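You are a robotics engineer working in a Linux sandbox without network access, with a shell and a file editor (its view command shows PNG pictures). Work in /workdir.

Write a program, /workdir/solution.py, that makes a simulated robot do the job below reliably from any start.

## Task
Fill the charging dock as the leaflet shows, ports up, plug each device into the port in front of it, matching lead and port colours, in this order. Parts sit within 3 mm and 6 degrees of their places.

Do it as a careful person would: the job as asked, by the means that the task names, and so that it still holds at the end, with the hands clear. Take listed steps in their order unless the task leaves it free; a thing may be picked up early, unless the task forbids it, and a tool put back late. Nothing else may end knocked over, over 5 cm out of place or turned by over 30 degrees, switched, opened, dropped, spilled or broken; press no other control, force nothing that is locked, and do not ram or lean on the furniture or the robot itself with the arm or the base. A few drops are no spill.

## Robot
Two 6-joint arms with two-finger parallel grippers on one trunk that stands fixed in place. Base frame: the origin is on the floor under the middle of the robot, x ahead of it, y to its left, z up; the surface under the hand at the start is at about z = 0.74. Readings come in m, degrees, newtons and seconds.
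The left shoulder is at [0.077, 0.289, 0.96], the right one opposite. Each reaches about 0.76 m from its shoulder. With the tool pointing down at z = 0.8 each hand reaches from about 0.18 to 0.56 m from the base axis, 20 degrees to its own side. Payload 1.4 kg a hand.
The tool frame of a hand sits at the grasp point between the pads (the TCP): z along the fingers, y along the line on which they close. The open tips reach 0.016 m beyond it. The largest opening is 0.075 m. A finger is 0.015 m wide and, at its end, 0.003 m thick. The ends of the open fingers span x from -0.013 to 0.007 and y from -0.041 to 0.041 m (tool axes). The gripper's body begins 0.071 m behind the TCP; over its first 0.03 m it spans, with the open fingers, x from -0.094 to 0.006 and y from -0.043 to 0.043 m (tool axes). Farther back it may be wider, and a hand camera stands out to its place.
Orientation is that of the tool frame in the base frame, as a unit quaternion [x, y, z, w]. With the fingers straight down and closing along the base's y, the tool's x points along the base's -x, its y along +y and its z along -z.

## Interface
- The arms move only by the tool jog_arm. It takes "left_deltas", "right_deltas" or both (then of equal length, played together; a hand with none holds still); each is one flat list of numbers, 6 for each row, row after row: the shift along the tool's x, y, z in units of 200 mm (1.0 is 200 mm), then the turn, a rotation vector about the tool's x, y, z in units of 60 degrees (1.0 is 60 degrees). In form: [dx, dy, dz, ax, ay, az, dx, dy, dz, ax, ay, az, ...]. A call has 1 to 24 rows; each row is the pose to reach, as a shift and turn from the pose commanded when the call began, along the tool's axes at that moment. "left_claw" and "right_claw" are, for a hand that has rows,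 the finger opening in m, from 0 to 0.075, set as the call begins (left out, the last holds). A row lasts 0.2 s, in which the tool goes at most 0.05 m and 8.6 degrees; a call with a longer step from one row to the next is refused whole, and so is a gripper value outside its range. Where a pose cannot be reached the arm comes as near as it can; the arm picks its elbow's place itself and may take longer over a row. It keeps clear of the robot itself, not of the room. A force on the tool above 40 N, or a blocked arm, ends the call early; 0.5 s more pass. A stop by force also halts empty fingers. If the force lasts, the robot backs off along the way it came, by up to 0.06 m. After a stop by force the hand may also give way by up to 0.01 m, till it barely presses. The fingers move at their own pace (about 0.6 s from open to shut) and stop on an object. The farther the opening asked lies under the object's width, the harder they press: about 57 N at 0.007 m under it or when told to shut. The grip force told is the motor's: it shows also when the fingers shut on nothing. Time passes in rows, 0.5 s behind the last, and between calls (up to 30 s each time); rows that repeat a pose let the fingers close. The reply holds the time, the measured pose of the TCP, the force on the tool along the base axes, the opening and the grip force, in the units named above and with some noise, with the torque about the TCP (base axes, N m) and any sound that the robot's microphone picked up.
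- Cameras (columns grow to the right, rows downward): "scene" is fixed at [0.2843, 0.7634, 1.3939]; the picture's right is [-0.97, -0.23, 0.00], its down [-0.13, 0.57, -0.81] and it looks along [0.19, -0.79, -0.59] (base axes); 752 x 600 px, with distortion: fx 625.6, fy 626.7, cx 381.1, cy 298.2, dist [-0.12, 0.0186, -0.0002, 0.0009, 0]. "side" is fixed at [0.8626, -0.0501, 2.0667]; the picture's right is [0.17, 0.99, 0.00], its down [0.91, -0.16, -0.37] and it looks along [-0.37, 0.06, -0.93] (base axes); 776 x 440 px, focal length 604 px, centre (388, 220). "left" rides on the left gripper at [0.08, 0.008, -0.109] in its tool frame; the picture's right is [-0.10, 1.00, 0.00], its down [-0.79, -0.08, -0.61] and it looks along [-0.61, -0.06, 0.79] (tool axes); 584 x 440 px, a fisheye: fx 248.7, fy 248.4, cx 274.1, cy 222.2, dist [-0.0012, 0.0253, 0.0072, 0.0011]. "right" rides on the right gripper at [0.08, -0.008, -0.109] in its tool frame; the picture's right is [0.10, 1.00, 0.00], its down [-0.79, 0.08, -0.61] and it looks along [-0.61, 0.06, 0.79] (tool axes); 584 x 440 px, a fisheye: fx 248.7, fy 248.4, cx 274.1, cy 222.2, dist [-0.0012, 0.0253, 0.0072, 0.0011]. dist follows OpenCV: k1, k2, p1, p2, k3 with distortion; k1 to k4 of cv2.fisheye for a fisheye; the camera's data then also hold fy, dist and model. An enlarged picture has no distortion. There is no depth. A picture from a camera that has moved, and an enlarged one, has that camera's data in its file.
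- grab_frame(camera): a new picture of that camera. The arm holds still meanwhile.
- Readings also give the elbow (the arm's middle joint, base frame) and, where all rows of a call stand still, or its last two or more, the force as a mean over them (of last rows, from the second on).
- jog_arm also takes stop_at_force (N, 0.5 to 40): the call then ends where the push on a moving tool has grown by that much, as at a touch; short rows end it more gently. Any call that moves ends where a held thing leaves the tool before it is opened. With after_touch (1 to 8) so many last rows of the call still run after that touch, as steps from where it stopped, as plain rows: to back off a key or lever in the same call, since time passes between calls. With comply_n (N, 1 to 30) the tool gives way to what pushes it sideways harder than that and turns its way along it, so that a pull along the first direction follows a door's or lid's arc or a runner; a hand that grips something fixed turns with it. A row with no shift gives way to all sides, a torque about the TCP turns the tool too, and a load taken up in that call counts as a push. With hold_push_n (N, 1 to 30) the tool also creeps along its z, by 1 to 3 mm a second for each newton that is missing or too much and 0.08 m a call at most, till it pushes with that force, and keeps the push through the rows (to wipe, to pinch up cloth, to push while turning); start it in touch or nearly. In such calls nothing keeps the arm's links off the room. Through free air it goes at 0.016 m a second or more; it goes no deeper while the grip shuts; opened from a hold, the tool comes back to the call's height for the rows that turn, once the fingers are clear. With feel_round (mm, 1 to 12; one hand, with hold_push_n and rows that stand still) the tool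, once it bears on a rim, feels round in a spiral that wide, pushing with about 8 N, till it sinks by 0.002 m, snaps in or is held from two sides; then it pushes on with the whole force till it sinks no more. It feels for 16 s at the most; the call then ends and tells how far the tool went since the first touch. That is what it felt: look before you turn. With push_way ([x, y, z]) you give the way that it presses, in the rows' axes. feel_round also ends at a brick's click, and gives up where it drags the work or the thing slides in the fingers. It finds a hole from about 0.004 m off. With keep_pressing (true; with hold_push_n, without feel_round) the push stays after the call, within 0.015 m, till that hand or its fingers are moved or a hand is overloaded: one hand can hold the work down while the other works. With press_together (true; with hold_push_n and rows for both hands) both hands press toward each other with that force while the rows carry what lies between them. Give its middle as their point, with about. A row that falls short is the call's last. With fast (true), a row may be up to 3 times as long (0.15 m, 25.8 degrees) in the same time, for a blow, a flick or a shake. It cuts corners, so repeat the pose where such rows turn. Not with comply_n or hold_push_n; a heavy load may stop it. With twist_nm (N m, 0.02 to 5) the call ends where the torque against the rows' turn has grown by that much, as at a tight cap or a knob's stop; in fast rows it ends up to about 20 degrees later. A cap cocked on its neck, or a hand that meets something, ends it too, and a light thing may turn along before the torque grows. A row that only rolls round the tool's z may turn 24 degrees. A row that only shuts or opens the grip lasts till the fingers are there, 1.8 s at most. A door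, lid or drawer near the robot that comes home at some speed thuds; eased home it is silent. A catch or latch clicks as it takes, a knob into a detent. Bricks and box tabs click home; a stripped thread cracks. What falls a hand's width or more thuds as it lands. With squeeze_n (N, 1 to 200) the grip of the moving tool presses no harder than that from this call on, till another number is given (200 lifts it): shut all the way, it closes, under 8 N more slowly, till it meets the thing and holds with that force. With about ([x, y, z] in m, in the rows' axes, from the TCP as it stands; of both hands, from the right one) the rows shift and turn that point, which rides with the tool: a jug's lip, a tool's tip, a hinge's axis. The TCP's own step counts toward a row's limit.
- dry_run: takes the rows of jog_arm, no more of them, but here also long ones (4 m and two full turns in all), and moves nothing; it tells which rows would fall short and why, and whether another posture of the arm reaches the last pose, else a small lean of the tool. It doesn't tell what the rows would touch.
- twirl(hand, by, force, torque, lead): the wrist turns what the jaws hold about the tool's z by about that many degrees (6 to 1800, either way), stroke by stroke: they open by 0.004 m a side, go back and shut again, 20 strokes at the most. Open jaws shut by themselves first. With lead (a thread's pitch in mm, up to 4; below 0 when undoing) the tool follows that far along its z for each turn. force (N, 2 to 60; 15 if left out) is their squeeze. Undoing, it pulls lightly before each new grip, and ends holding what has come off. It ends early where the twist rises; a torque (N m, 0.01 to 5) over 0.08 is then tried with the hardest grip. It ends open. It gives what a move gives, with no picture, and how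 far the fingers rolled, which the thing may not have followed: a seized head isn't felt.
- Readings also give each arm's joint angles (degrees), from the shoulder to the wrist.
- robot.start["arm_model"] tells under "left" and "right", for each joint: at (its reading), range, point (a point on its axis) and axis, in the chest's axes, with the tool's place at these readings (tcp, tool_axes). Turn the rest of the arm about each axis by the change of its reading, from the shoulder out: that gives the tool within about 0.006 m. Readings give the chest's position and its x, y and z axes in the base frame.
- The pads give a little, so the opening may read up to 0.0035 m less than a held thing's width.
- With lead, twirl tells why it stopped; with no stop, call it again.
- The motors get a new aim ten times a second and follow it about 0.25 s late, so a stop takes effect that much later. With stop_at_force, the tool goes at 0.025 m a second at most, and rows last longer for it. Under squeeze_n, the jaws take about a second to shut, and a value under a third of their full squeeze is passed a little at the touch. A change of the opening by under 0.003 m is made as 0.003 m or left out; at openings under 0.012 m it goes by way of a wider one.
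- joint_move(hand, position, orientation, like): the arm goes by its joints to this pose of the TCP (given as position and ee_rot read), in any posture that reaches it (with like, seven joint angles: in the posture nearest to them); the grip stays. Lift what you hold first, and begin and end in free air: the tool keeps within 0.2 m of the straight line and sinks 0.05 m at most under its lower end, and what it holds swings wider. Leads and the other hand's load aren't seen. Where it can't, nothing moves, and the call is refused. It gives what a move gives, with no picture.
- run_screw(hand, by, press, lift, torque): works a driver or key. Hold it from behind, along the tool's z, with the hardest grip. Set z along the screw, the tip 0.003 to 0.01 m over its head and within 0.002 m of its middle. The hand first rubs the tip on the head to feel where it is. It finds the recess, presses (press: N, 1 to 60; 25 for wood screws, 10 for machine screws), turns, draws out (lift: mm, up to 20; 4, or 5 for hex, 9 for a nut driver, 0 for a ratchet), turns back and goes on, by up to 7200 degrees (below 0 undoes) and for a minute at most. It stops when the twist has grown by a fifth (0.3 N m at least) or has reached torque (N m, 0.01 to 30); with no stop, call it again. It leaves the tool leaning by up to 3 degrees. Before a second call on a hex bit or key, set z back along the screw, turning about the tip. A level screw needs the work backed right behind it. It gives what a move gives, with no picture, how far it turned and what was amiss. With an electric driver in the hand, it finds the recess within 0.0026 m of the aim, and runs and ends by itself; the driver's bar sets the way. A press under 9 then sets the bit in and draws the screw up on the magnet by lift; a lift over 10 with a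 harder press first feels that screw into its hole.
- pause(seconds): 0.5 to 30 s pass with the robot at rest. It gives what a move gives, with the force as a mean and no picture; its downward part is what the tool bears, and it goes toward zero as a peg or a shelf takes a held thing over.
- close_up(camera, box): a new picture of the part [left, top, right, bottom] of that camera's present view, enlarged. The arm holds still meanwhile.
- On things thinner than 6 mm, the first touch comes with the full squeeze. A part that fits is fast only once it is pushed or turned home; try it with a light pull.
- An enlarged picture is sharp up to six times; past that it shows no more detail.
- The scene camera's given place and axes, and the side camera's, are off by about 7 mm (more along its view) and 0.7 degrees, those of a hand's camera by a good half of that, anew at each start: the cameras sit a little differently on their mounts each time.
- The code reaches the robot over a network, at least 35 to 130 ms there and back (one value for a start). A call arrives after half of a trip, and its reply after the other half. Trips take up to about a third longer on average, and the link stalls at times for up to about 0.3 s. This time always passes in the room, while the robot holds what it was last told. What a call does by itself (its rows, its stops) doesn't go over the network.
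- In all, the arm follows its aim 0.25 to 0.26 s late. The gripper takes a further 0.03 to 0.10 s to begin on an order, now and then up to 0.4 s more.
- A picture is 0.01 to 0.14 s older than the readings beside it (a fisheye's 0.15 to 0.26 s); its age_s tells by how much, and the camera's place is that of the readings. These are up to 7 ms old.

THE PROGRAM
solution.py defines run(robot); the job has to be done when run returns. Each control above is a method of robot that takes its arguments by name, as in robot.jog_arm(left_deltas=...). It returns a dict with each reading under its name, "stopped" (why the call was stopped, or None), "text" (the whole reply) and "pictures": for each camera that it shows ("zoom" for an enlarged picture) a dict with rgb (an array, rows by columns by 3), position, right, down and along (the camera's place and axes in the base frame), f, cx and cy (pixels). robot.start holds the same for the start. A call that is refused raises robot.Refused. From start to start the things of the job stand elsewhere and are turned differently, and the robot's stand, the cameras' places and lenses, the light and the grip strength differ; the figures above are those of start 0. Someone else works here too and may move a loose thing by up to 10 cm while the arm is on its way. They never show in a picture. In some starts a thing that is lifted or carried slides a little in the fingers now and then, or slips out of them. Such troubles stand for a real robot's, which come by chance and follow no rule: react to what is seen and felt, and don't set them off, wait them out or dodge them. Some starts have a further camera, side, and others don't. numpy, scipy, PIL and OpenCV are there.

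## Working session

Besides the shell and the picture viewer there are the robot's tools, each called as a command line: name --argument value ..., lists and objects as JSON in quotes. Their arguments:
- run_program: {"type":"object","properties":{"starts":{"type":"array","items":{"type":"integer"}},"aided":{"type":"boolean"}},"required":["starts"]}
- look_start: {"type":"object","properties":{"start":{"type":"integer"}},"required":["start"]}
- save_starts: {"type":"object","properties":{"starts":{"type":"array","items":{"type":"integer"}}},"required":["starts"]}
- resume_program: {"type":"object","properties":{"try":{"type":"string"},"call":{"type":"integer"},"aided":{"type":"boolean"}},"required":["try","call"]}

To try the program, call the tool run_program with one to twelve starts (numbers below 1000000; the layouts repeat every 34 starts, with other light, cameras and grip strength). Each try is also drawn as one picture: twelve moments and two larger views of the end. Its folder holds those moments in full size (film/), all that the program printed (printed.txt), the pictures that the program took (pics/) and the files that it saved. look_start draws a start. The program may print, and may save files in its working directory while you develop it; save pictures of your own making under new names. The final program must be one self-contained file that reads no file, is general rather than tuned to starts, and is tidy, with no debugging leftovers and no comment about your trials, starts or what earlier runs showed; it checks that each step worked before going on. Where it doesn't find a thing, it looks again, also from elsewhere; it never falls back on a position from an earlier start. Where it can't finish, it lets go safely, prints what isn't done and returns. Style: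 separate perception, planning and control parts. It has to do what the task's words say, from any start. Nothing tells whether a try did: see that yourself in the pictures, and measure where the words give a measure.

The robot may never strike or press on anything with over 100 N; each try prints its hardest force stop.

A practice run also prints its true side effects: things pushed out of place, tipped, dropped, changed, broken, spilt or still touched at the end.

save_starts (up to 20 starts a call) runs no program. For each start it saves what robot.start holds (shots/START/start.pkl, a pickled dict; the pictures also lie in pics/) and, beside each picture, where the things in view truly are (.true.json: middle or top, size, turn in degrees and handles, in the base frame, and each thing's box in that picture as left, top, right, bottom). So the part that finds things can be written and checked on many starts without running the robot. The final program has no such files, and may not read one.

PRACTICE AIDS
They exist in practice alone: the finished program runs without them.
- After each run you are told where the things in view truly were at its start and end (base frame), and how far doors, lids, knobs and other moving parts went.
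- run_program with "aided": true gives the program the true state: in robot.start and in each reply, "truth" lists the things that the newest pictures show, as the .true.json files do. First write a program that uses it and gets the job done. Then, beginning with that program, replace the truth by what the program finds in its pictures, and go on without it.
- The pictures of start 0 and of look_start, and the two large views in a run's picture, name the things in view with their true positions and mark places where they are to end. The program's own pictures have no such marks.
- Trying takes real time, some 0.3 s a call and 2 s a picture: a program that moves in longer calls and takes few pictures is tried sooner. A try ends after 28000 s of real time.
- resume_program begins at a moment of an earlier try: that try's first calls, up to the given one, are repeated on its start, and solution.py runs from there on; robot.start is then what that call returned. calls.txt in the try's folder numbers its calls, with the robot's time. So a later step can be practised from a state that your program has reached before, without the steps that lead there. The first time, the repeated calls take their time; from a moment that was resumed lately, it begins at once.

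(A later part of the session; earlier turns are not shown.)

```bash
cd /workdir; cat src/56_grip.py src/58_places.py src/52_calib.py
```

```text
# ======================================================================
# Planning: grips and the way of a part to its goal
# ======================================================================

FINGERTIP = np.array([(-5, 0, 15.5), (6, 0, 15.5)]) * MM
HALF_TURNS = pose(rotation=turn(Z, np.array([0.0, 180.0])))
STAND_OFF = 35 * MM
GRIP_PLAYS, TAKING_PLAY, RELEASE_PLAY, CAGE_PLAY = (16 * MM, 7 * MM), 12 * MM, 7 * MM, 18 * MM
PINCH_OPENING, PINCH_WIDTH = 13 * MM, 2 * MM


@dataclass
class Grip:
    """The tool's pose in a part's frame, and the part's width between the pads."""
    tool: np.ndarray
    width: float
    fee: float = 0.0

    def opening(self, play):
        return min(self.width + play, WIDE_OPEN)

    def rolls(self, shape, opening):
        """The grips that this one may have become on a plug, going by the opening: on its edges, its faces or two corners."""
        grips = []
        for across in (0, 90, 61, 119):
            tool = pose(rotation=turn(Z, wrap(across - heading(self.tool[:3, 1]), 180))) @ self.tool
            grips.append(Grip(tool, np.abs(turn(Z, across) @ X) @ shape.size).closed_at(tool))
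        misfits = [abs(grip.width - 0.8 * MM - opening) for grip in grips]
        return [grip for grip, misfit in zip(grips, misfits) if misfit < min(misfits) + 0.1 * MM]

    def closed_at(self, tool):
        """The grip that results when the fingers close at another pose, and square the part up between them."""
        closing = unit(self.tool[:3, 1] * (1, 1, 0))
        pad = apply(tool, PAD)
        rotation = spin(np.cross(tool[:3, 1], closing)) @ tool[:3, :3]
        return replace(self, tool=pose(pad - closing * (pad @ closing) - rotation @ PAD, rotation))


def grip_heights(shape, tilt):
    """Where along a part the pads may sit. On a plug, they can leave one end free for the other hand."""
    if not shape.is_plug:
        return [shape.size[2] - 14 * MM if abs(tilt) < 60 else shape.body.centre[2]]
    if abs(tilt) < 60:
        return shape.size[2] - np.array([11.5, 6, 3]) * MM
    if abs(tilt) > 140:
        return [shape.tip]
    return np.array([shape.tip, shape.size[2] - 2 * MM]) - 2 * MM * np.sign(tilt)


def grips_of(shape, standing):
    """Grips on a part's upper end and, if it doesn't stand, steep ones across it."""
    tilts = (10, 25, 40, 53) if shape.is_plug else (-45, -25, -12, 0, 10, 20, 30, 40, 53)
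    tilts += () if standing else (-135, -112, -90, -68, 70, 90, 110, 127) + (-155, 155) * shape.is_plug
    grips = []
    for yaw, tilt in itertools.product((0, 90, 180, 270), tilts):
        rotation, forward, edgewise = hand_rotation(yaw, tilt), turn(Z, yaw) @ X * np.sign(tilt), yaw % 180 == 90
        for rank, height in enumerate(grip_heights(shape, tilt)):
            point = height * Z - rotation @ PAD
            if 42 < abs(tilt) < 140:
                beyond = np.max((point + FINGERTIP @ rotation.T) @ forward) - np.abs(forward) @ shape.size / 2 + 1.2 * MM
                point = point - max(beyond, 0) * forward
            fee = 1.5 * edgewise + 0.5 * (tilt < 0) + (abs(tilt - 15) / 50 + rank ** 2 / 2 if abs(tilt) < 60 else abs(abs(tilt) - 90) / 80)
            grips.append(Grip(pose(point, rotation), shape.size[1 - edgewise], fee))
    return grips


def way_out(frames, tools):
    """The direction in which open fingers leave a part: backward if it stands, upward if it lies."""
    closing = tools[..., :3, 1]
    return np.where(np.abs(frames[..., 2, 2:3]) > 0.8, -tools[..., :3, 2], unit(Z - closing * closing[..., 2:]))


class Itinerary:
    """The cheapest chain of grips, and of up to `relays` stopovers, by which the arms bring a part to a goal."""

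    MOVE_FEE, WINDING_FEE = 4.0, 0.0

    def __init__(self, part, goals, stopovers, relays, planners, obstacles):
        self.part, self.planners, self.obstacles = part, planners, obstacles
        self.places = goals + stopovers
        self.ways = list(itertools.product(range(len(planners)), grips_of(part.shape, part.standing)))
        self.fees = np.array([place.fee for place in self.places])
        self.to_go = np.where(np.arange(len(self.places)) < len(goals), self.fees, np.inf)
        self.known_efforts = np.full((len(self.ways), len(self.places)), np.nan)
        for _ in range(relays):
            for way, onward in enumerate([self.onward(way) for way in range(len(self.ways))]):
                better = self.fees + onward < self.to_go
                self.to_go[better] = np.minimum(self.to_go[better], self.fees[better] + self.efforts(way, better) + onward)

    def efforts(self, way, chosen):
        """The efforts of one hand and grip at some of the places."""
        missing = np.flatnonzero(chosen & np.isnan(self.known_efforts[way]))
        if len(missing):
            self.known_efforts[way, missing] = self.efforts_at([self.places[k] for k in missing], *self.ways[way], RELEASE_PLAY).min(1)
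        return self.known_efforts[way, chosen]

    def onward(self, way):
        """What is left to pay once the part is held by one hand and grip."""
        useful = np.isfinite(self.to_go)
        return self.MOVE_FEE + np.min(self.efforts(way, useful) + self.to_go[useful], initial=np.inf)

    def efforts_at(self, places, hand, grip, play):
        """How awkward a grip is at each place, either way round; infinite where it can't be done."""
        planner = self.planners[hand]
        frames = np.array([place.frame for place in places])[:, None] @ HALF_TURNS
        rises = np.array([place.depth + 25 * MM for place in places])[:, None, None] * Z
        tools = frames @ grip.tool
        poses = np.array([tools, shifted(tools, rises), shifted(tools, STAND_OFF * way_out(frames, tools))])
        tilts = np.degrees(np.arccos(np.clip(-tools[..., 2, 2], -1, 1)))
        slack, hopeful = np.zeros(tilts.shape), (tilts < [[place.most_tilt] for place in places]) & (planner.chain.slack(tools) > -15)
        if hopeful.any():
            slack[hopeful] = planner.slack(poses[:, hopeful]).min(0)
        efforts, reached = np.full(slack.shape, np.inf), slack > 3
        if reached.any():
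            room = planner.clearance(poses[:, reached].reshape(-1, 4, 4), self.obstacles, (grip.width, grip.opening(play)))
            room = np.maximum(room.reshape(3, -1).min(0), 0) / MM
            eyes = (tools[reached] @ planner.calibration.mount)[:, :3, 3]
            hidden = ~in_sight(eyes, (frames[..., :3, 3] + rises - 22 * MM * Z)[reached], self.obstacles, 0.0)
            fees = grip.fee + hidden + np.maximum(tilts[reached] - 55, 0) / 9 + planner.reluctance(tools[reached])
            efforts[reached] = np.where(room > 0.3, fees + 8 / slack[reached] + 2 / (1 + room), np.inf)
        return efforts

    def best_grip(self):
        """The cost of the whole way from where the part is, and the hand, grip and play to begin it with."""
        here, best = [Place(self.part.grip_frame, self.part.depth)], (np.inf, None, None, None)
        for (way, (hand, grip)), play in itertools.product(enumerate(self.ways), GRIP_PLAYS):
            costs = self.efforts_at(here, hand, grip, play)[0] + 12 * MM / play
            if costs.min() + self.MOVE_FEE < best[0] and costs.min() + self.onward(way) < best[0]:
                best = costs.min() + self.onward(way), hand, Grip(HALF_TURNS[costs.argmin()] @ grip.tool, grip.width), play
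        return best

    def winding(self, hand, start, tools):
        """A fee for turning the joints far from a pose, which winds a cord round the hand."""
        chain = self.planners[hand].chain
        return self.WINDING_FEE * np.sum(((chain.solve(tools)[0] - chain.solve(start)[0]) / 130) ** 2, -1)

    def best_place(self, hand, grip, tool):
        """The cost of the rest of the way from a tool pose with the part held in some grip, the next place, and its pose there."""
        touching = [place if place.depth else Place(shifted(place.frame, 4 * MM * Z)) for place in self.places]
        frames = np.array([place.frame for place in self.places])[:, None] @ HALF_TURNS
        costs = self.efforts_at(touching, hand, grip, RELEASE_PLAY) + self.winding(hand, tool, frames @ grip.tool)
        costs += np.minimum(self.to_go, 100 + self.fees)[:, None]
        index, half_turn = np.unravel_index(costs.argmin(), costs.shape)
        return costs.min(), self.places[index], frames[index, half_turn]


DIRECTIONS = turn(Z, 137.5 * np.arange(800)) @ turn(X, np.degrees(np.arccos(np.linspace(-1, 1, 800)))) @ Z


def extents(grip, play):
    """Where, along each direction, the pieces of a gripping hand begin and where they end."""
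    sections = [np.vstack(finger_section(z, grip.opening(play))) for z in FINGER_Z]
    bulky = [np.vstack(sections[:3]), PALM.corners] + [solid.corners for solid in WRIST_SOLIDS]
    pieces = [np.vstack(sections[2:])] + [1.15 * corners - 0.15 * corners.mean(0) for corners in bulky]
    heights = [apply(grip.tool, corners) @ DIRECTIONS.T for corners in pieces]
    return np.array([(piece.min(0), piece.max(0)) for piece in heights], np.float32).swapaxes(0, 1)


def room_between(beginnings, giving):
    """How far a taking hand, given by where its pieces begin, stays from the hand that lets go."""
    return np.min([(beginnings - end).max(-1).min(-1) for end in extents(giving, RELEASE_PLAY)[1]], 0)


class Passing(Itinerary):
    """The cheapest chain of grips by which a plug goes from hand to hand, up to `relays` times, and on to a goal."""

    WINDING_FEE = 1.0

    def __init__(self, part, goals, meetings, relays, planners, obstacles):
        super().__init__(part, goals, [], 0, planners, obstacles)
        self.meetings, self.tolls = np.array([place.frame for place in meetings]), np.array([place.fee for place in meetings])
        self.hands = np.array([hand for hand, _ in self.ways])
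        self.beginnings = np.array([extents(grip, TAKING_PLAY)[0] for _, grip in self.ways])
        self.strains, self.flanks = np.swapaxes([self.at_meetings(*way) for way in self.ways], 0, 1)
        self.rests = self.directs = np.array([Itinerary.onward(self, way) for way in range(len(self.ways))])
        passes = (self.passes(*way, *meeting) for way, *meeting in zip(self.ways, self.strains, self.flanks))
        fewest = np.array([np.sort(np.partition(costs, 2)[:, :3]) for costs in passes])
        for _ in range(relays):
            self.rests = np.minimum(self.rests, np.min(np.minimum(fewest[..., 2], fewest[..., 0] + 5) + self.rests, 1))

    def onward(self, way):
        return self.rests[way]

    def at_meetings(self, hand, grip, least_slack=8):
        """How awkward a hand and grip are at each meeting, and how far the wrist keeps to its own side there."""
        planner, tools = self.planners[hand], self.meetings @ grip.tool
        flanks = planner.chain.side * ((tools @ planner.chain.crossing)[:, 1] - tools[:, 1, 3])
        strains = np.full(len(tools), np.inf)
        hopeful = (flanks > 0) & (tools[:, 2, 2] < 0.3) & (planner.chain.slack(tools) > 0)
        if hopeful.any():
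            tools = tools[hopeful]
            slack = np.minimum(planner.slack(tools), planner.slack(tools @ pose(-STAND_OFF * Z)) + 2)
            usable = (slack > least_slack) & (planner.clearance(tools, self.obstacles, grip.width) > Planner.MARGIN)
            strains[hopeful] = np.where(usable, 15 / slack + 4 * np.maximum(tools[:, 2, 2], 0) + planner.reluctance(tools) / 3, np.inf)
        return strains, flanks

    def passes(self, hand, grip, strains, flanks, least_room=2):
        """The cost of passing the plug from a hand and grip to each way, at each meeting."""
        others, fees = self.hands != hand, np.full(len(self.ways), np.inf)
        room = room_between(self.beginnings[others], grip) / MM
        fees[others] = np.where(room > least_room, self.MOVE_FEE + 8 / np.maximum(room, 1), np.inf)
        return fees[:, None] + strains + self.tolls + np.where(flanks + self.flanks > 0.17, self.strains, np.inf)

    def deepened(self, way, giving):
        """A way's grip, farther onto the plug as long as there is room and no other hand has to take over from it."""
        grip = self.ways[way][1]
        for deeper in (replace(grip, tool=grip.tool @ pose(advance * MM * Z)) for advance in (3, 2, 1)):
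            if self.rests[way] == self.directs[way] and room_between(extents(deeper, TAKING_PLAY)[0], giving) > 3 * MM:
                return deeper
        return grip

    def best_place(self, hand, grip, tool):
        """As a grip never turns out quite as planned, this puts up with less room than the plan did."""
        costs = self.passes(hand, grip, *self.at_meetings(hand, grip, 4), -0.5) + self.rests[:, None] - self.MOVE_FEE
        costs += self.winding(hand, tool, self.meetings @ grip.tool)
        direct = super().best_place(hand, grip, tool)
        for way, meeting in zip(*np.unravel_index(np.argsort(costs, None)[:min(np.sum(costs < direct[0]), 200)], costs.shape)):
            frame, taking = self.meetings[meeting], self.ways[way][1]
            arms = (self.planners[hand], frame @ grip.tool), (self.planners[1 - hand], frame @ taking.tool)
            if all(planner.clearance(tool[None], other.solids(other_tool, 0.0)[:5], 0.0)[0] > Planner.MARGIN
                   for (planner, tool), (other, other_tool) in (arms, arms[::-1])):
                return costs[way, meeting], Place(frame, taking=self.deepened(way, grip)), frame
        return direct


def table_places(part, stances, spots, yaws):
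    """Places where a part rests on the table."""
    return [Place(frame, fee=1.0) for stance in stances for spot in spots for frame in resting(part.shape, stance, spot, yaws)]


def spots_near(scene, part, point, count):
    """The free spots, handy for the arms, that are nearest to a point and have room for a part."""
    spots = scene.free_spots(part, part.shape.size[0 if part.standing else 2] / 2 + 14 * MM)
    spots = spots[(spots[:, 0] > 0.24) & (spots[:, 0] < 0.56) & (np.abs(spots[:, 1]) < 0.46)]
    return spots[np.argsort(np.linalg.norm(spots[:, :2] - point, axis=1))[:2 * count:2]]


def meetings(lead, count):
    """Places in the air, near a lead's port, at which a plug can change hands: best with its tail toward the rest of the lead."""
    port = lead.port.frame[:3, 3]
    spot = port + 0.15 * unit(((0.3, 0, 0) - port) * (1, 1, 0))
    spot = np.array([max(spot[0], 0.32), spot[1], 0.93])
    homeward = unit((lead.waiting_spot if len(lead.loose_plugs) > 1 else port) - spot)
    rotations = Rotation.random(count, random_state=0).as_matrix()
    return [Place(frame, fee=1.5 * max(-frame[:3, 2] @ homeward, 0) ** 2) for frame in pose(spot, rotations[rotations[:, 2, 2] > -0.3])]


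def stopovers(scene, part, goals):
    """Places where a part can wait for another grip."""
    shape, places = part.shape, []
    if shape is DIVIDER:
        places = scene.empty(scene.slots + scene.rack_slots[1:])
    elif shape is DEVICES[0]:
        places = scene.empty(scene.rack_slots[:1])
    elif shape.has_port:
        places = table_places(part, STANDING, spots_near(scene, part, (0.34, 0), 45), np.arange(0, 180, 45.0))
    if not part.standing:
        places += table_places(part, LYING, spots_near(scene, part, (0.34, 0), 40)[::4], np.arange(0, 360, 30.0))
    return [place for place in places if place not in goals]


def itinerary(scene, part, goals, relays, planners, obstacles):
    """A part's way to some goals, with up to `relays` changes of grip: a plug changes hands, anything else is set down."""
    if relays and part.shape.is_plug:
        return Passing(part, goals, meetings(scene.lead_of(part), 1500 if relays < 3 else 6000), relays, planners, obstacles)
    return Itinerary(part, goals, stopovers(scene, part, goals) if relays else [], relays, planners, obstacles)


def aside_places(scene, part, points):
    """Places on the table where a device stands well away from some points."""
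    spots = spots_near(scene, part, (0.34, 0.3), 200)
    away = np.linalg.norm(spots[:, None, :2] - np.array(points)[:, :2], axis=-1).min(1)
    return table_places(part, STANDING, spots[away > min(0.24, away.max() - 0.04)][:30], np.arange(0, 180, 45.0))


def lay_bys(scene, plug, grip):
    """Places to leave a held plug: best flat on the table by its lead's waiting spot, with its tail toward the port."""
    lead, places = scene.lead_of(plug), []
    stances = [*LYING, hand_rotation(0, 15) @ grip.tool[:3, :3].T]
    for place in table_places(plug, stances, spots_near(scene, plug, lead.lay_by[:2], 6), np.arange(0, 360, 30.0)):
        tail, tip = place.frame[:3, 2:].T
        fee = 2 * tail @ lead.outward + 3 * abs(tail[2]) + np.linalg.norm(tip - lead.lay_by) / 0.03
        places += [Place(shifted(place.frame, (plug.shape.tip * max(tail[2], 0) + drop * MM) * Z), fee=fee + drop / 4) for drop in (0, 10, 20)]
    return places


def cage(scene, plug, planners):
    """The hand, and its grip, whose open fingers get most easily to either side of a seated plug across the device; or None."""
    plan = Itinerary(plug, [plug.place], [], 0, planners, scene.solids(plug))
    ways = [(hand, grip) for hand, grip in plan.ways if grip.width == plug.shape.size[1]]
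    efforts = np.array([plan.efforts_at([Place(plug.frame, plug.depth)], *way, CAGE_PLAY)[0, 0] for way in ways])
    return ways[efforts.argmin()] if np.isfinite(efforts.min()) else None


def hoisting(lead, planner, tool):
    """Tool poses that lift a lead by its wide plug till it hangs free, and lower its other end onto the waiting spot."""
    yaws, tilts, _ = lattice(range(-180, 180, 15), range(0, 91, 10), [0]).T
    for spot, height in ((lead.port.frame[:3, 3] - 0.04 * X, 1.17), (lead.waiting_spot, 1.17), (lead.lay_by, 0.97)):
        tools = pose((max(spot[0], 0.27), spot[1], height), hand_rotation(yaws, tilts))
        tool = tools[np.argmin(apart(tool, tools)[1] + 30 * np.maximum(8 - planner.slack(tools), 0))]
        yield tool


def ways_to_lay(scene, lead, planner, load, tilt, splay):
    """Free ways to lay a hanging lead down toward its port, so that its plugs trail out to the waiting spot.

    The hand keeps its `tilt` if it can, and the angle `splay` that it had to the plugs when the lead still lay.
    """
    paid_out, solids = np.arange(-0.035, load.hanging + 0.02, 8 * MM)[:, None], scene.solids(*lead.loose_plugs)
    options = np.array(list(itertools.product((0, 0.03, 0.06, 0.09), range(-75, 76, 25), (0, -20, 20, -40), (0, 1), (0.02, 0.05))))
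    for inset, skew, lean, mirrored, low in options[np.argsort(np.abs(options) @ (60, 0.04, 0.05, 0.3, 20))]:
        rotation = hand_rotation(heading(lead.outward) + (splay if mirrored else -splay) + skew, tilt + lean)
        course = np.maximum(load.hanging - paid_out, low) * Z + (0.03 - inset - np.maximum(paid_out, 0)) * lead.outward
        tools = pose(lead.waiting_spot + course - rotation @ FINGERTIP.mean(0), rotation)
        if (planner.slack(tools[::-3]).min() > 3 and planner.slack(tools[0]) > 3
                and planner.clearance(tools[:1], solids, PINCH_OPENING, load)[0] > 5 * MM
                and planner.clearance(tools[::-3], solids, PINCH_OPENING).min() > 8 * MM):
            yield tools


def touching(spots, rotations):
    """Tool poses in which the lowest corner of the shut fingertips touches the table at some spots."""
    corners = np.vstack([FINGERTIP + 3 * MM * Y, FINGERTIP - 3 * MM * Y]) @ rotations.swapaxes(1, 2)
    weights = corners[..., 2:] < corners[..., 2:].min(1, keepdims=True) + 0.1 * MM
    return pose(spots * (1, 1, 0) + TABLE_Z * Z - np.sum(weights * corners, 1) / weights.sum(1), rotations)


def tugs(scene, lead, planner, points, yaws):
    """Ways to take a lead by its cord and lay it down anew, the best first: pinch, lift, load and laying."""
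    nearest, tether = lead.distance_to_tips(points), lead.tether()
    index, half_turn, tilt = lattice(range(len(points)), (0, 180), (-15, 0, 15, 30, 40, 45, 49)).astype(int).T
    tools = touching(points[index], hand_rotation(yaws[index] + half_turn, tilt))
    hanging = LEAD_LENGTH - nearest[index] - 0.015 if tether is None else nearest[index] + 0.01
    outward = (points[index] - planner.chain.root) * (1, 1, 0)
    handy = unit(outward) * np.clip(np.linalg.norm(outward, axis=1, keepdims=True), 0.24, 0.57)
    lifted = shifted(tools, handy - outward + (hanging[:, None] + 0.035) * Z)
    slack = np.minimum(planner.slack(tools), planner.slack(lifted))
    room = planner.clearance(shifted(tools, 6 * MM * Z), scene.solids(), PINCH_OPENING)
    splays = heading(lead.tips.mean(0) - points[index]) - yaws[index] - half_turn
    costs = (hanging + 0.02 * np.abs(np.cos(np.radians(splays))) if tether is None else np.abs(hanging - 0.08)) / 0.02
    costs = np.where((slack > 3) & (room > 4 * MM), costs + np.abs(tilt) / 40 + 8 / np.maximum(slack, 1), np.inf)
    for k in np.argsort(costs)[:min(np.isfinite(costs).sum(), 12)]:
        load = replace(NO_LOAD, hanging=hanging[k], tether=tether, leash=LEAD_LENGTH - 0.05 - hanging[k])
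        yield from ((tools[k], lifted[k], load, laying) for laying in ways_to_lay(scene, lead, planner, load, tilt[k], splays[k]))


def rakes(scene, lead, planner, points, yaws):
    """Strokes of the shut fingers that draw a far cord closer, the best first."""
    index, roll, tilt = lattice(range(len(points)), (0, -45, 45, -80, 80), (30, 40, 48, 55, 60)).astype(int).T
    outward = unit((points[index] - planner.chain.root) * (1, 1, 0))
    bearings = heading(outward)
    tools = touching(points[index] + 0.013 * outward, hand_rotation(bearings, tilt) @ turn(Z, roll))
    usable = (np.abs(wrap(yaws[index] - bearings, 180)) > 45) & (planner.slack(tools) > 3) & (points[index, 0] > 0.55)
    for k in np.argsort(tilt / 20 + np.abs(roll) / 90 - lead.distance_to_tips(points)[index] / 0.025):
        stroke = shifted(tools[k], -np.arange(0, 0.085, 0.005)[:, None] * outward[k])
        if usable[k] and planner.clearance(shifted(stroke, 6 * MM * Z), scene.solids(*scene.plugs), 0.0).min() > 4 * MM:
            yield stroke


class Calibration:
    """Learns, from sightings of the dock, where a hand truly is for a given reading.

    It estimates the seat of the camera, the seat of the arm, and each joint's zero and sag.
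    """

    PRIOR = np.r_[spreads(4, 0.45), spreads(8, [1.0, 1.2, 0.5]), np.radians([0.8, 0.8, 1.2, 2, 2, 2.5]),
                  np.radians([1e-3, 0.1, 0.2, 0.4, 0.8, 0.5])]
    WOBBLE = spreads(0.45, 0.1)
    LINK_MIDDLES = np.array([[0, 0.5, 0.5, 0, 0, 0], [0, 0, 0.5, 0.5, 0, 0], [0, 0, 0, 0, 1, 0]])
    HAND_MIDDLES = np.array([(-0.044, 0, -0.16), (-0.04, 0, -0.1)])
    BORNE = np.triu(np.ones((6, 5)), -1) * [1.0, 0.9, 0.45, 0.4, 0.6]

    def __init__(self, chain, nominal_mount):
        self.chain, self.nominal_mount = chain, nominal_mount
        self.values = np.zeros(len(self.PRIOR))
        self.covariance = np.diag(self.PRIOR ** 2)
        self.sightings, self.seats = [], []

    @property
    def mount(self):
        """The camera's pose in the tool frame."""
        return nudged(self.nominal_mount, self.values[:6])

    def posture(self, reading):
        """The joint angles behind a reading, and the torques that the arm's weight puts on them."""
        angles = self.chain.solve(reading)[0]
        points, axes, tool = self.chain.links(angles)
        places = np.concatenate([self.LINK_MIDDLES @ points, apply(tool, self.HAND_MIDDLES)], -2)
        levers = np.cross(places[..., None, :, :] - points[..., None, :], -9.81 * Z)
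        torques = dot(dot(levers, axes[..., None, :]), self.BORNE)
        return angles, torques, inverse(tool) @ reading

    def bent(self, posture):
        """Points and axes of the joints, and the pose of the tool, as they truly are."""
        angles, torques, remainder = posture
        root = pose(self.chain.root)
        seat = nudged(root, self.values[6:12]) @ inverse(root)
        points, axes, tool = self.chain.links(angles + np.degrees(self.values[12:18] + self.values[18:] * torques))
        return apply(seat, points), axes @ seat[:3, :3].T, seat @ tool @ remainder

    def true_tool(self, reading):
        return self.bent(self.posture(reading))[2]

    def displacement(self):
        """How far the hand truly is from its reading, right before the robot's stand."""
        reading = pose((0.22, 0.25 * self.chain.side, 0.82), DOWN)
        return (self.true_tool(reading) - reading)[:3, 3]

    def reading_for(self, tool):
        reading = tool
        for _ in range(3):
            reading = reading @ inverse(self.true_tool(reading)) @ tool
        return reading

    def camera_and_slopes(self, posture):
        points, axes, tool = self.bent(posture)
        camera = tool @ self.mount
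        joints = np.vstack([np.cross(axes, camera[:3, 3] - points) @ camera[:3, :3], axes @ camera[:3, :3]])
        joints = np.hstack([joints[:6], joints[6:]]).T
        return camera, np.hstack([np.eye(6), adjoint(inverse(camera) @ pose(self.chain.root)), joints, joints * posture[1]])

    def add_sighting(self, reading, camera, dock, information):
        """Takes in a camera pose that was measured against the dock."""
        carry = adjoint(inverse(camera) @ dock)
        noise = carry @ np.linalg.inv(information + np.diag(spreads(100, 30) ** -2)) @ carry.T
        self.sightings.append((self.posture(reading), camera, np.linalg.inv(noise + np.diag(self.WOBBLE ** 2))))
        self.refit(3 if len(self.sightings) < 8 else 1)

    def add_seat(self, mount, information):
        """Takes in a camera seat that was measured against the fingers."""
        self.seats.append((mount, information))
        self.refit(2)

    def refit(self, rounds):
        for _ in range(rounds):
            normal = np.diag(self.PRIOR ** -2.0)
            pull = -normal @ self.values
            for mount, information in self.seats:
                normal[:6, :6] += information
                pull[:6] += information @ gap(self.mount, mount)
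            for posture, measured, information in self.sightings:
                camera, slopes = self.camera_and_slopes(posture)
                error = gap(camera, measured)
                expected = np.linalg.inv(information) + slopes @ self.covariance @ slopes.T
                trust = 1 / (1 + (error @ np.linalg.solve(expected, error) / 40) ** 2)
                normal += trust * slopes.T @ information @ slopes
                pull += trust * slopes.T @ information @ error
            self.values = self.values + np.linalg.solve(normal, pull)
        self.covariance = np.linalg.inv(normal)
```

```bash
cd /workdir; cat src/40_scene.py src/34_search.py src/38_leads.py src/30_dock.py
```

```text
# ======================================================================
# Perception: what is known of the table
# ======================================================================

UNEXPLORED = Solid.box(pose((0.5, 0, 0.81)), (0.64, 1.2, 0.15))
TABLE_AREA = np.array([(0.17, -0.66), (0.8, 0.62)])


class Canopy:
    """The room that the cord of a seated plug may take up: a mound around the plug's tail."""

    def __init__(self, tail):
        self.top = tail + 0.04 * Z
        self.corners = self.top + lattice((-0.15, 0.15), (-0.15, 0.15), (-0.3, 0))

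    def distance(self, points):
        """How high points are above the mound."""
        aside = np.linalg.norm((points - self.top)[..., :2], axis=-1)
        return points[..., 2] - self.top[2] + 2 * np.maximum(aside - 0.045, 0)


@dataclass(eq=False)
class Place:
    """Where a part can be left: on the table, `depth` deep in its `host` or else in the dock, or to the other hand's `taking`."""
    seat: np.ndarray
    depth: float = 0.0
    host: "Part" = None
    fee: float = 0.0
    taking: "Grip" = None

    @property
    def frame(self):
        return self.seat if self.host is None else self.host.frame @ self.seat

    @property
    def is_socket(self):
        return self.host is not None and self.host.shape.has_port

    @property
    def most_tilt(self):
        """How far from upright a hand may work here."""
        return 58 if self.depth else 100

    @property
    def mouth(self):
        return self.frame @ pose(self.depth * Z)


@dataclass(eq=False)
class Part:
    """A loose thing. It has no frame while it is lost or held, and no place unless it was left in one."""
    shape: Shape
    frame: np.ndarray = None
    place: Place = None
    snapped: bool = False

    @property
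    def middle(self):
        return apply(self.frame, self.shape.body.centre)

    @property
    def tail(self):
        return apply(self.frame, self.shape.size[2] * Z)

    @property
    def depth(self):
        return self.place.depth if self.place else 0.0

    @property
    def solid(self):
        return self.shape.solid(self.frame)

    @property
    def standing(self):
        return self.frame is not None and self.frame[2, 2] > 0.9

    @property
    def is_loose_plug(self):
        return self.shape.is_plug and not self.depth

    @property
    def grip_frame(self):
        """The pose to plan a grip on."""
        return squared(self.shape, self.frame) if self.is_loose_plug else self.frame

    def sits_in(self, places):
        """Whether the part is in one of some places, the right way up and all the way down."""
        if self.place not in places or not self.standing:
            return False
        return self.snapped if self.shape.is_plug else abs(self.height) < 3 * MM

    @property
    def height(self):
        """How far the part stands above its place."""
        return (inverse(self.place.frame) @ self.frame)[2, 3]

    def forget(self):
        self.frame, self.place, self.snapped = None, None, False


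@dataclass(eq=False)
class Lead:
    """A lead's plugs, the dock's port and the device's socket that they belong in, and the `haunt` to look for them first."""
    wide: Part
    narrow: Part
    port: Place
    socket: Place
    haunt: np.ndarray = None
    tugs: int = 0
    attempts: int = 0

    @property
    def colour(self):
        return self.wide.shape.body.tint

    @property
    def ends(self):
        return (self.wide, self.port), (self.narrow, self.socket)

    @property
    def open_ends(self):
        return [(plug, goal) for plug, goal in self.ends if not plug.sits_in([goal])]

    @property
    def loose_plugs(self):
        return [plug for plug in (self.wide, self.narrow) if plug.is_loose_plug]

    @property
    def lost_plugs(self):
        return [plug for plug in self.loose_plugs if plug.frame is None]

    @property
    def waiting_spot(self):
        """Where on the table a plug's tip is handiest: toward the right shoulder, with the cord stretched out from the port."""
        port = self.port.frame[:3, 3]
        back = np.clip(port[0] - 0.21, 0.2, 0.25)
        return np.array([port[0] - back, port[1] - np.sqrt(0.27 ** 2 - back ** 2), TABLE_Z])

    @property
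    def outward(self):
        return unit((self.waiting_spot - self.port.frame[:3, 3]) * (1, 1, 0))

    @property
    def lay_by(self):
        return self.waiting_spot - 0.07 * self.outward

    @property
    def haunts(self):
        """Where a lead that has been handled is likely to be, each as a middle and half a width."""
        bay = (self.port.frame + self.socket.frame)[:3, 3] / 2 - 0.03 * X
        return [] if self.haunt is None else [(self.haunt, 0.09), (self.lay_by, 0.16), (bay, 0.13)]

    @property
    def is_laid_out(self):
        """Whether the narrow plug will stay within reach when the wide one is taken to its port."""
        if len(self.loose_plugs) < 2 or self.tugs >= 3:
            return True
        return self.narrow.frame is not None and np.linalg.norm(self.narrow.middle - self.waiting_spot) < 0.085

    def tether(self, plug=None):
        """Where the cord leaves a seated plug, other than the given one; None if there is none."""
        tails = [other.tail for other, _ in self.ends if other.depth and other is not plug]
        return tails[0] if tails else None

    def can_reach(self, point):
        return self.tether() is None or np.linalg.norm(point - self.tether()) < LEAD_LENGTH

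    @property
    def tips(self):
        return np.array([plug.frame[:3, 3] for plug in self.loose_plugs if plug.frame is not None])

    def distance_to_tips(self, points):
        return np.linalg.norm(points[:, None] - self.tips, axis=-1).min(1)

    def place_at(self, plug, frame):
        """The port that a plug stands in if it has some pose, or else None."""
        goal = dict(self.ends)[plug]
        return goal if frame[2, 2] > 0.9 and apart(frame, goal.frame)[0] < 10 * MM else None

    def adopt(self, options, least_merit):
        """Gives the lost plugs the best poses on offer that go together. Tells whether none is lost then."""
        for merit, frame, plug in sorted(options, key=lambda option: -option[0]):
            gaps = [np.linalg.norm(apply(frame, plug.shape.body.centre) - other.middle) for other, _ in self.ends if other.frame is not None]
            if merit > least_merit and plug.frame is None and all(11 * MM < length < LEAD_LENGTH for length in gaps):
                plug.frame, plug.place = frame, self.place_at(plug, frame)
                print("  plug", plug.shape.name, round(merit, 2), frame[:3, 3] * 1000, frame[:3, 2], frame[2, 0].round(2))
        return not self.lost_plugs

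    def stir(self):
        """Forgets where the loose plugs were: the cord drags them along."""
        for plug in self.loose_plugs:
            plug.forget()


class Scene:
    """The dock and the parts, in a base frame that is pinned to the dock."""

    def __init__(self):
        self.dock, self.slots, self.pockets, self.leads = None, [], [], []
        self.rack = Part(RACK)
        self.rack_slots = [Place(slot, RACK.size[2] - slot[2, 3], self.rack) for slot in RACK_SLOTS]
        self.dividers = [Part(DIVIDER, None, place) for place in self.rack_slots[1:]]
        self.devices = [Part(DEVICES[0], None, self.rack_slots[0])] + [Part(shape) for shape in DEVICES[1:]]
        self.plugs, self.stand = [], ROBOT_STAND
        self.cells = level_grid(*TABLE_AREA.T, TABLE_Z, 4 * MM)
        self.bare = np.zeros(self.cells.shape[:2], bool)
        self.surveyed = False

    @property
    def parts(self):
        return [self.rack, *self.dividers, *self.devices, *self.plugs]

    def set_dock(self, frame):
        self.dock = frame
        self.slots, self.pockets, ports = (
            [Place(frame @ pose((x, y, -depth)), depth) for y in ys]
            for x, ys, depth in ((ROW_X, SLOT_Y, SLOT_DEPTH), (ROW_X, BAY_Y, POCKET_DEPTH), (PORT_X, BAY_Y, WIDE_PLUGS[0].tip)))
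        for wide, narrow, port, device in zip(WIDE_PLUGS, NARROW_PLUGS, ports, self.devices):
            socket = Place(pose((device.shape.size[2] - narrow.tip) * Z), narrow.tip, device)
            self.leads.append(Lead(Part(wide), Part(narrow), port, socket))
            self.plugs += self.leads[-1].loose_plugs

    def place_stand(self, shift):
        self.stand = [solid.placed(pose(shift)) for solid in ROBOT_STAND]

    def set_rack(self, frame):
        """Puts the rack somewhere, with all that stands in it."""
        self.rack.frame = frame
        for part in self.within(self.rack_slots):
            part.frame = part.place.frame

    def loose_ends(self):
        """What is not done yet."""
        ends = [(part, self.slots) for part in self.dividers]
        ends += [(part, self.pockets[k:k + 1]) for k, part in enumerate(self.devices)]
        ends += [(plug, [goal]) for lead in self.leads for plug, goal in lead.ends]
        return [part for part, goals in ends if not part.sits_in(goals)]

    def lead_of(self, plug):
        return next(lead for lead in self.leads if plug in (lead.wide, lead.narrow))

    def within(self, places):
        return [part for part in self.parts if part.place in places]

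    def empty(self, places):
        return [place for place in places if not any(part.place is place for part in self.parts)]

    def solids(self, *without):
        """Everything of known place, but for some parts."""
        solids = [part.solid for part in self.parts if part.frame is not None and part not in without]
        if self.dock is not None:
            solids += [solid.placed(self.dock) for solid in DOCK_SOLIDS]
        return solids + self.stand

    def canopies(self):
        return [Canopy(plug.tail) for plug in self.plugs if plug.depth]

    def stalks(self):
        """The first stretch of cord above each seated plug."""
        return [Solid.rod(plug.tail, plug.tail + 0.025 * Z, 10 * MM) for plug in self.plugs if plug.depth]

    def obstacles(self, *without):
        """What an arm has to keep clear of: till the next survey after a surprise, that is the whole table."""
        return self.solids(*without) + self.canopies() + [UNEXPLORED] * (not self.surveyed)

    def landmarks(self, place, view):
        """The edges of what a deep place is in."""
        host = place.host
        if host is None:
            return DOCK_EDGES.placed(self.dock)
        edges = shape_edges(host.shape, view, host.frame)
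        return (Edges.join([edges, RACK_EDGES]) if host is self.rack else edges).placed(host.frame)

    def note_bare(self, view):
        """Keeps track of where nothing lies on the table."""
        ratios = cv2.GaussianBlur(view.image, (0, 0), 0.8) / view.table
        other = np.max([likeness(ratios, name) for name in (*COLOURS, "black")], 0)
        bare = view.sample(view.project(self.cells), (other < 0.1 + 1.5 * likeness(ratios, "table")).astype(np.float32))
        seen = view.sees(self.cells, self.solids())
        self.bare[seen] = bare[seen] > 0.5

    def free_spots(self, part, room):
        """Points of the table with nothing else within some distance."""
        free = self.bare.copy()
        if part.frame is not None:
            free |= part.solid.distance(self.cells + 3 * MM * Z) < 8 * MM
        for solid in self.solids(part):
            free &= solid.distance(self.cells + 3 * MM * Z) > 6 * MM
        spots = ndimage.distance_transform_edt(np.pad(free, 1), 4 * MM)[1:-1, 1:-1] > room
        return self.cells[::7, ::7][spots[::7, ::7]]


# ======================================================================
# Perception: searching for a part by its colour and silhouette
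# ======================================================================

STANDING = np.eye(3)[None]
ROLLING = turn(Y, 90) @ turn(Z, np.arange(0, 180, 30.0))
LYING = ROLLING[::3]


class Evidence:
    """How much each pixel of a view looks like a tint, and how far the sight is free there.

    `solids` stand in the way, and so may anything of the `veils` tints. `alike` are known things
    of the same tint, which tell nothing new.
    """
    COARSE = 4

    def __init__(self, view, tint, solids, alike=(), veils=()):
        self.view = view
        ratios = cv2.GaussianBlur(view.image, (0, 0), 0.6) / view.table
        own = likeness(ratios, tint)
        self.layer = (own / (own + likeness(ratios, "table") + 0.12)).astype(np.float32)
        columns, rows = np.meshgrid(np.arange(0, view.width + self.COARSE, self.COARSE),
                                    np.arange(0, view.height + self.COARSE, self.COARSE))
        ahead = view.eye + view.rays(np.stack([columns, rows], -1))
        depth = np.min([solid.entry(view.eye, ahead) for solid in [*view.blockers, *solids]], 0, initial=9.0)
        for solid in alike:
            depth[solid.entry(view.eye, ahead, MM) <= depth + 3 * MM] = 0
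        coarse = view.sample(np.stack([columns, rows], -1).reshape(-1, 2)) / view.table
        for veil in veils:
            depth[likeness(coarse, veil) > 0.25 + likeness(coarse, "table")] = 0
        self.depth = ndimage.minimum_filter(depth.reshape(rows.shape), 2).astype(np.float32)

    def read(self, points, layer=None):
        """The layer's values at points, and whether they are in sight."""
        pixels = self.view.project(points)
        free = self.view.sample(pixels / self.COARSE, self.depth) + 4 * MM
        seen = self.view.shows(pixels) & (np.linalg.norm(points - self.view.eye, axis=-1) < free)
        return self.view.sample(pixels, self.layer if layer is None else layer), seen

    def girth(self, points):
        """The radius of the largest ball close to each point that would show the tint all over."""
        inside = cv2.distanceTransform((self.layer > 0.45).astype(np.uint8), cv2.DIST_L2, 3)
        scales = self.view.focal[0] / np.linalg.norm(points - self.view.eye, axis=-1)
        radius, seen = self.read(points, ndimage.maximum_filter(inside, int(4 * MM * np.median(scales)) | 1))
        return radius / scales, seen


def agreement(shape, frames, evidence, margin):
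    """How well the views bear out a part at each of a stack of poses, from below 0 up to 1."""
    block, axes = shape.body, frames[:, :3, :3].swapaxes(1, 2)
    centres, half = apply(frames, block.centre[None]), block.size / 2 - 0.3 * block.rounding
    core = apply(frames, block.centre + np.vstack([CUBE * (0.5, 0.3, 0.7), [(0, 0, 0)]]) * block.size)
    spots = apply(frames, shape.marks[:, :3])
    stations = np.array([-0.75, -0.25, 0.25, 0.75])[:, None] * (axes * half[:, None])[:, :, None, None]
    total, weight = np.zeros(len(frames)), np.full(len(frames), 0.25)
    for witness in evidence:
        sight = centres - witness.view.eye
        distance = np.linalg.norm(sight, axis=-1)
        across = np.cross(axes, unit(sight))
        lengths = np.linalg.norm(across, axis=-1) * np.sqrt(half)
        lengths = (lengths / lengths.sum(1, keepdims=True) / 8)[:, :, None, None]
        across = unit(across)
        corners = (np.sign(across @ axes.swapaxes(1, 2)) * (1 - np.eye(3)) * half) @ axes
        sides = np.array([-1, 1])[:, None, None]
        rim = centres[:, None, None] + stations + sides * corners[:, :, None, None]
        step = np.maximum(margin, 1.3 * distance / witness.view.focal[0])[..., None, None, None]
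        step = step * sides * across[:, :, None, None]
        (inner, inner_seen), (outer, outer_seen) = witness.read(rim - step), witness.read(rim + step)
        seen = lengths * (inner_seen & outer_seen)
        filled, core_seen = witness.read(core)
        marked, marks_seen = witness.read(spots)
        total += np.sum(seen * (inner - outer), axis=(1, 2, 3)) - 0.5 * np.mean(core_seen * np.maximum(0.75 - filled, 0), 1)
        total -= 0.07 * np.sum(marks_seen * np.maximum(np.abs(marked - shape.marks[:, 3]) - 0.25, 0), 1)
        weight += 0.85 * seen.sum(axis=(1, 2, 3)) + 0.15 * core_seen.mean(1)
    return total / weight


def blobs(shape, evidence, low, high, count):
    """Points in a box where the views agree on a lump of the part's colour and thickness. A plug has to stand out."""
    thickness, widest = np.sort(shape.body.size)[:2]
    step = np.clip(thickness / 2, 3.5 * MM, 8 * MM)
    grid = np.stack(np.meshgrid(*(np.arange(a, b, step) for a, b in zip(low, high)), indexing="ij"), -1)
    votes, voters = np.zeros(grid.shape[:3]), np.full(grid.shape[:3], 1.5)
    for witness in evidence:
        radius, seen = witness.girth(grid)
        votes += seen * (np.minimum(radius / (0.38 * thickness), 1) ** 2 * (radius < 0.8 * widest) - 0.3 * (radius == 0))
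        voters += seen
    votes = ndimage.gaussian_filter(votes / voters, 0.8)
    ranks = votes - ndimage.uniform_filter(votes, (25, 25, 5)) if shape.is_plug else votes
    peaks = (ranks == ndimage.maximum_filter(ranks, int(shape.body.size[2] / step * 0.6) | 1)) & (votes > 0.1)
    return grid[peaks][np.argsort(-ranks[peaks])[:count]]


def evolve(shape, frames, evidence, freedom, random):
    """Breeds poses toward the best agreement. `freedom` tells which of the base's six axes may change."""
    size = shape.body.size
    for share in (1.0, 0.7, 0.5, 0.35, 0.25, 0.17, 0.1, 0.06):
        margin = np.clip(share * 0.12 * size.max(), 0.05 * size.max(), 0.45 * size.min())
        scores = agreement(shape, frames, evidence, margin)
        best = np.argsort(-scores)[:max(4, int(24 * share))]
        parents = frames[np.resize(best, 160)]
        steps = random.normal(size=(160, 6)) * freedom * share * np.r_[[0.2 * size.max()] * 3, [0.45] * 3]
        steps *= random.random((160, 6)) < 0.6
        steps[:len(best)] = 0
        middles = apply(parents, shape.body.centre[None])[:, 0] + steps[:, :3]
        frames = pose(middles, spin(steps[:, 3:]) @ parents[:, :3, :3]) @ pose(-shape.body.centre)
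    return float(scores[best[0]]), frames[0]


def resting(shape, stance, middles, yaws, level=TABLE_Z):
    """Poses of a part that rests on a level in a stance, with its middle above given points."""
    height = np.abs(stance[2]) @ shape.body.size / 2
    middles = np.asarray(middles) * (1, 1, 0) + (level + height) * Z
    return pose(middles, turn(Z, yaws) @ stance) @ pose(-shape.body.centre)


def search(shape, evidence, low, high, stances, tumbling=False, count=5):
    """Likely poses of a part in a box, each with its agreement and whether it rests flat, the best first."""
    random, size, broods = np.random.default_rng(0), shape.body.size, []
    for blob in blobs(shape, evidence, low, high, 4 * count):
        scatter = blob + random.normal(size=(300, 3)) * 0.12 * size.max()
        for stance in stances:
            if blob[2] < TABLE_Z + np.abs(stance[2]) @ size + 12 * MM:
                broods.append((resting(shape, stance, scatter, random.uniform(0, 360, 300)), True))
        if tumbling:
            broods.append((pose(scatter, Rotation.random(300, random_state=random).as_matrix()) @ pose(-shape.body.centre), False))
    broods.sort(key=lambda brood: -agreement(shape, brood[0], evidence, 0.45 * size.min()).max())
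    found = []
    for flat in (True, False):
        for frames in [frames for frames, rests in broods if rests == flat][:count]:
            score, frame = evolve(shape, frames, evidence, np.array([1, 1, 0, 0, 0, 1]) if flat else np.ones(6), random)
            found.append((score + 0.03 * flat, frame, flat))
    return sorted(found, key=lambda entry: -entry[0])


# ======================================================================
# Perception: leads
# ======================================================================

def plug_pivot(shape, frame):
    """A level frame in the middle of a lying plug, with x along its length."""
    return flat_pose(*apply(frame, shape.body.centre), heading(frame[:3, 2]))


def plug_poses(shape, views, evidence, spot, others):
    """Likely poses of a plug near a spot, each with a merit that grows with its colour's and its edges' agreement."""
    low, high = np.maximum(spot - 0.045, (-1, -1, TABLE_Z + 3 * MM)), spot + (0.045, 0.045, 0.025)
    for score, frame, rests in search(shape, evidence, low, high, ROLLING, tumbling=True):
        prior = spreads([2, 2, 1.5], [6, 2 if rests else 5, 5])
        fits = [fit_part([view], shape, frame, plug_pivot(shape, frame), prior, others, FINE_REACHES[1:4]) for view in views]
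        yield score + 0.1 * rests + sum(fit.support * fit.count for fit in fits) / max(sum(fit.count for fit in fits), 40), frame


def squared(shape, frame):
    """The pose that closing fingers give a lying plug: rolled flat or on edge, and down on the table if that is near."""
    stance = LYING[int(abs(frame[2, 0]) < 0.84 * abs(frame[2, 1]))]
    pitch = np.degrees(np.arcsin(frame[2, 2]))
    stance = turn(-Y, pitch * (abs(pitch) > 8)) @ stance
    middle = apply(frame, shape.body.centre)
    level = middle[2] - np.abs(stance[2]) @ shape.body.size / 2
    propped = TABLE_Z + 9 * MM * max(stance[2, 2], 0)
    return resting(shape, stance, middle, heading(frame[:3, 2]), propped if level < propped + 8 * MM else level)


def cord_filters(yaw):
    """Weights, on a grid of millimetres, that average along a cord and over the strip on either side of it."""
    cells = lattice(range(-13, 14), range(-13, 14), [0]) @ turn(Z, yaw)
    along, across = (cells[:, k].reshape(27, 27) for k in (0, 1))
    bands = [np.clip(half + 0.5 - np.abs(across - middle), 0, 1) * (np.abs(along) < 7.5) for middle, half in ((0, 1), (-7, 2.5), (7, 2.5))]
    return [(band / band.sum()).astype(np.float32) for band in bands]


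def cord_points(views, colour, low, high, solids):
    """Points where all views that see them show a cord on the table with room beside it, and its direction there."""
    grid, yaws = level_grid((low[0], high[0]), (low[1], high[1]), TABLE_Z + CORD_RADIUS, MM), np.arange(0, 180, 15.0)
    sharp, weakest, voters = 0.0, 1.0, 0
    for view in views:
        ratios = view.sample(view.project(grid)) / view.table
        own, table = likeness(ratios, colour), likeness(ratios, "table")
        anything = np.max([likeness(ratios, name) for name in (*COLOURS, "black")], 0)
        own, anything = ((layer / (layer + table + 0.12)).astype(np.float32) for layer in (own, anything))
        ridges = []
        for middle, *sides in map(cord_filters, yaws):
            ridges.append(cv2.filter2D(own, -1, middle) - np.maximum(*(cv2.filter2D(anything, -1, side) for side in sides)))
        seen = ndimage.minimum_filter(np.kron(view.sees(grid[::4, ::4], solids), np.ones((4, 4), bool))[:len(grid), :grid.shape[1]], 13)
        sharp = sharp + np.maximum(ridges, 0) * seen
        weakest = np.minimum(weakest, np.where(seen, ndimage.maximum_filter(np.array(ridges), (3, 5, 5), mode="wrap"), 1))
        voters = voters + seen
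    merit = sharp / np.maximum(voters, 1) * (weakest > 0.17) * (voters >= min(2, len(views)))
    best = merit.max(0)
    peaks = (best == ndimage.maximum_filter(best, 5)) & (best > 0.17)
    return grid[peaks], yaws[merit.argmax(0)[peaks]]


def cord_across_ring(view, mouth, others):
    """The share of the inner edge of a port's ring that a cord covers."""
    inside = lattice(range(-8, 9), range(-11, 12), [0])
    inside = inside[np.any(np.abs(inside) > (7, 10, 0), 1)] * MM
    pairs = np.array([apply(mouth, inside), apply(mouth, inside * (1.55, 1.4, 1))])
    pairs = pairs[:, view.sees(pairs, others).all(0)]
    if pairs.shape[1] < 20:
        return 0.0
    steps = np.diff(np.log1p(view.sample(view.project(pairs))), axis=0)[0]
    usual = np.median(steps, 0)
    return np.mean(steps @ usual < 0.5 * usual @ usual)


def cord_above_port(view, mouth, colour, others):
    """The share of the room just above a port of the dock that a cord takes, as far as it shows against the dock's top."""
    pixels = view.project(apply(mouth, lattice((-6, 0, 6), range(-11, 12), range(12)) * MM))
    backdrop, ratios = view.on_level(pixels, mouth[2, 3]), view.sample(pixels) / view.table
    inside_ring = np.min(RING_SIZE[:2] / 2 - np.abs(apply(inverse(mouth), backdrop)[:, :2]), 1)
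    plain = (np.abs(inside_ring - 2 * MM) > 4.5 * MM) & view.sees(backdrop, others)
    return np.sum(plain & (likeness(ratios, colour) > np.maximum(likeness(ratios, "dock"), 0.05))) / max(plain.sum(), 50)

# ======================================================================
# Perception: the dock
# ======================================================================

def dock_edges():
    parts = [Edges.rectangle((0, 0, 0), DOCK_SIZE, corner=2 * MM, step=5 * MM)]
    for y in SLOT_Y:
        parts.append(Edges.rectangle((ROW_X, y, 0), SLOT_SIZE, "hole", "dock", MM, 4 * MM))
    for y, size, colour in zip(BAY_Y, POCKET_SIZES, COLOURS):
        parts.append(Edges.rectangle((ROW_X, y, 0), size, "hole", "dock", MM, 4 * MM))
        parts.append(Edges.rectangle((PORT_X, y, 0), RING_SIZE, colour, "dock", 5.5 * MM))
        parts.append(Edges.rectangle((PORT_X, y, 0), (20 * MM, 26 * MM), "dock", colour, 1.5 * MM))
    return Edges.join(parts)


def rack_edges():
    top = RACK.size[2] * Z
    parts = [Edges.rectangle(top, RACK.size, corner=2 * MM, step=5 * MM)]
    for slot, size in zip(RACK_SLOTS, [(61, 11.5)] + [(58, 7)] * 5):
        parts.append(Edges.rectangle(top + slot[1, 3] * Y, np.array(size) * MM, "hole", "wood", MM, 3 * MM))
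    return Edges.join(parts)


DOCK_EDGES, RACK_EDGES = dock_edges(), rack_edges()


def search_dock(view, rise=0.0):
    """Slides the pattern of the port rings over a level view; gives a score and a pose."""
    step, top = 2 * MM, TABLE_Z + DOCK_SIZE[2] + rise
    grid = level_grid((0.15, 0.85), (-0.55, 0.4), top, step)
    pixels = view.project(grid)
    ratios = view.sample(pixels) / view.table
    shown = view.shows(pixels)
    layers = {name: likeness(ratios, name) * shown for name in ("red", "blue", "yellow")}
    layers["white"] = np.clip(ratios.min(-1) - 0.4, 0, 0.6) * shown
    layers["dock"] = likeness(ratios, "dock") * shown
    ring = np.array([(x, y) for x in (-12.5, 12.5) for y in (-12, -4, 4, 12)]
                    + [(x, y) for x in (-6, 6) for y in (-15.5, 15.5)]) * MM
    around = np.array([(-21, 0), (21, 0), (0, -27), (0, 27), (-6, -7), (6, 7)]) * MM
    size = np.array(grid.shape[:2]) - 160

    def mean_at(name, spots, yaw):
        cells = np.rint(spots @ turn(Z, yaw)[:2, :2].T / step).astype(int) + 80
        return sum(layers[name][i:i + size[0], j:j + size[1]] for i, j in cells) / len(cells)

    best = (0.0, None)
    for yaw in np.arange(-45, 46, 3.0):
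        score = sum(np.sqrt(mean_at(name, ring + (PORT_X, y), yaw) * mean_at("dock", around + (PORT_X, y), yaw))
                    * (0.4 if name == "white" else 1.0) for name, y in zip(COLOURS, BAY_Y))
        i, j = np.unravel_index(score.argmax(), score.shape)
        if score[i, j] > best[0]:
            best = (float(score[i, j]), flat_pose(*grid[i + 80, j + 80], yaw))
    return best
```

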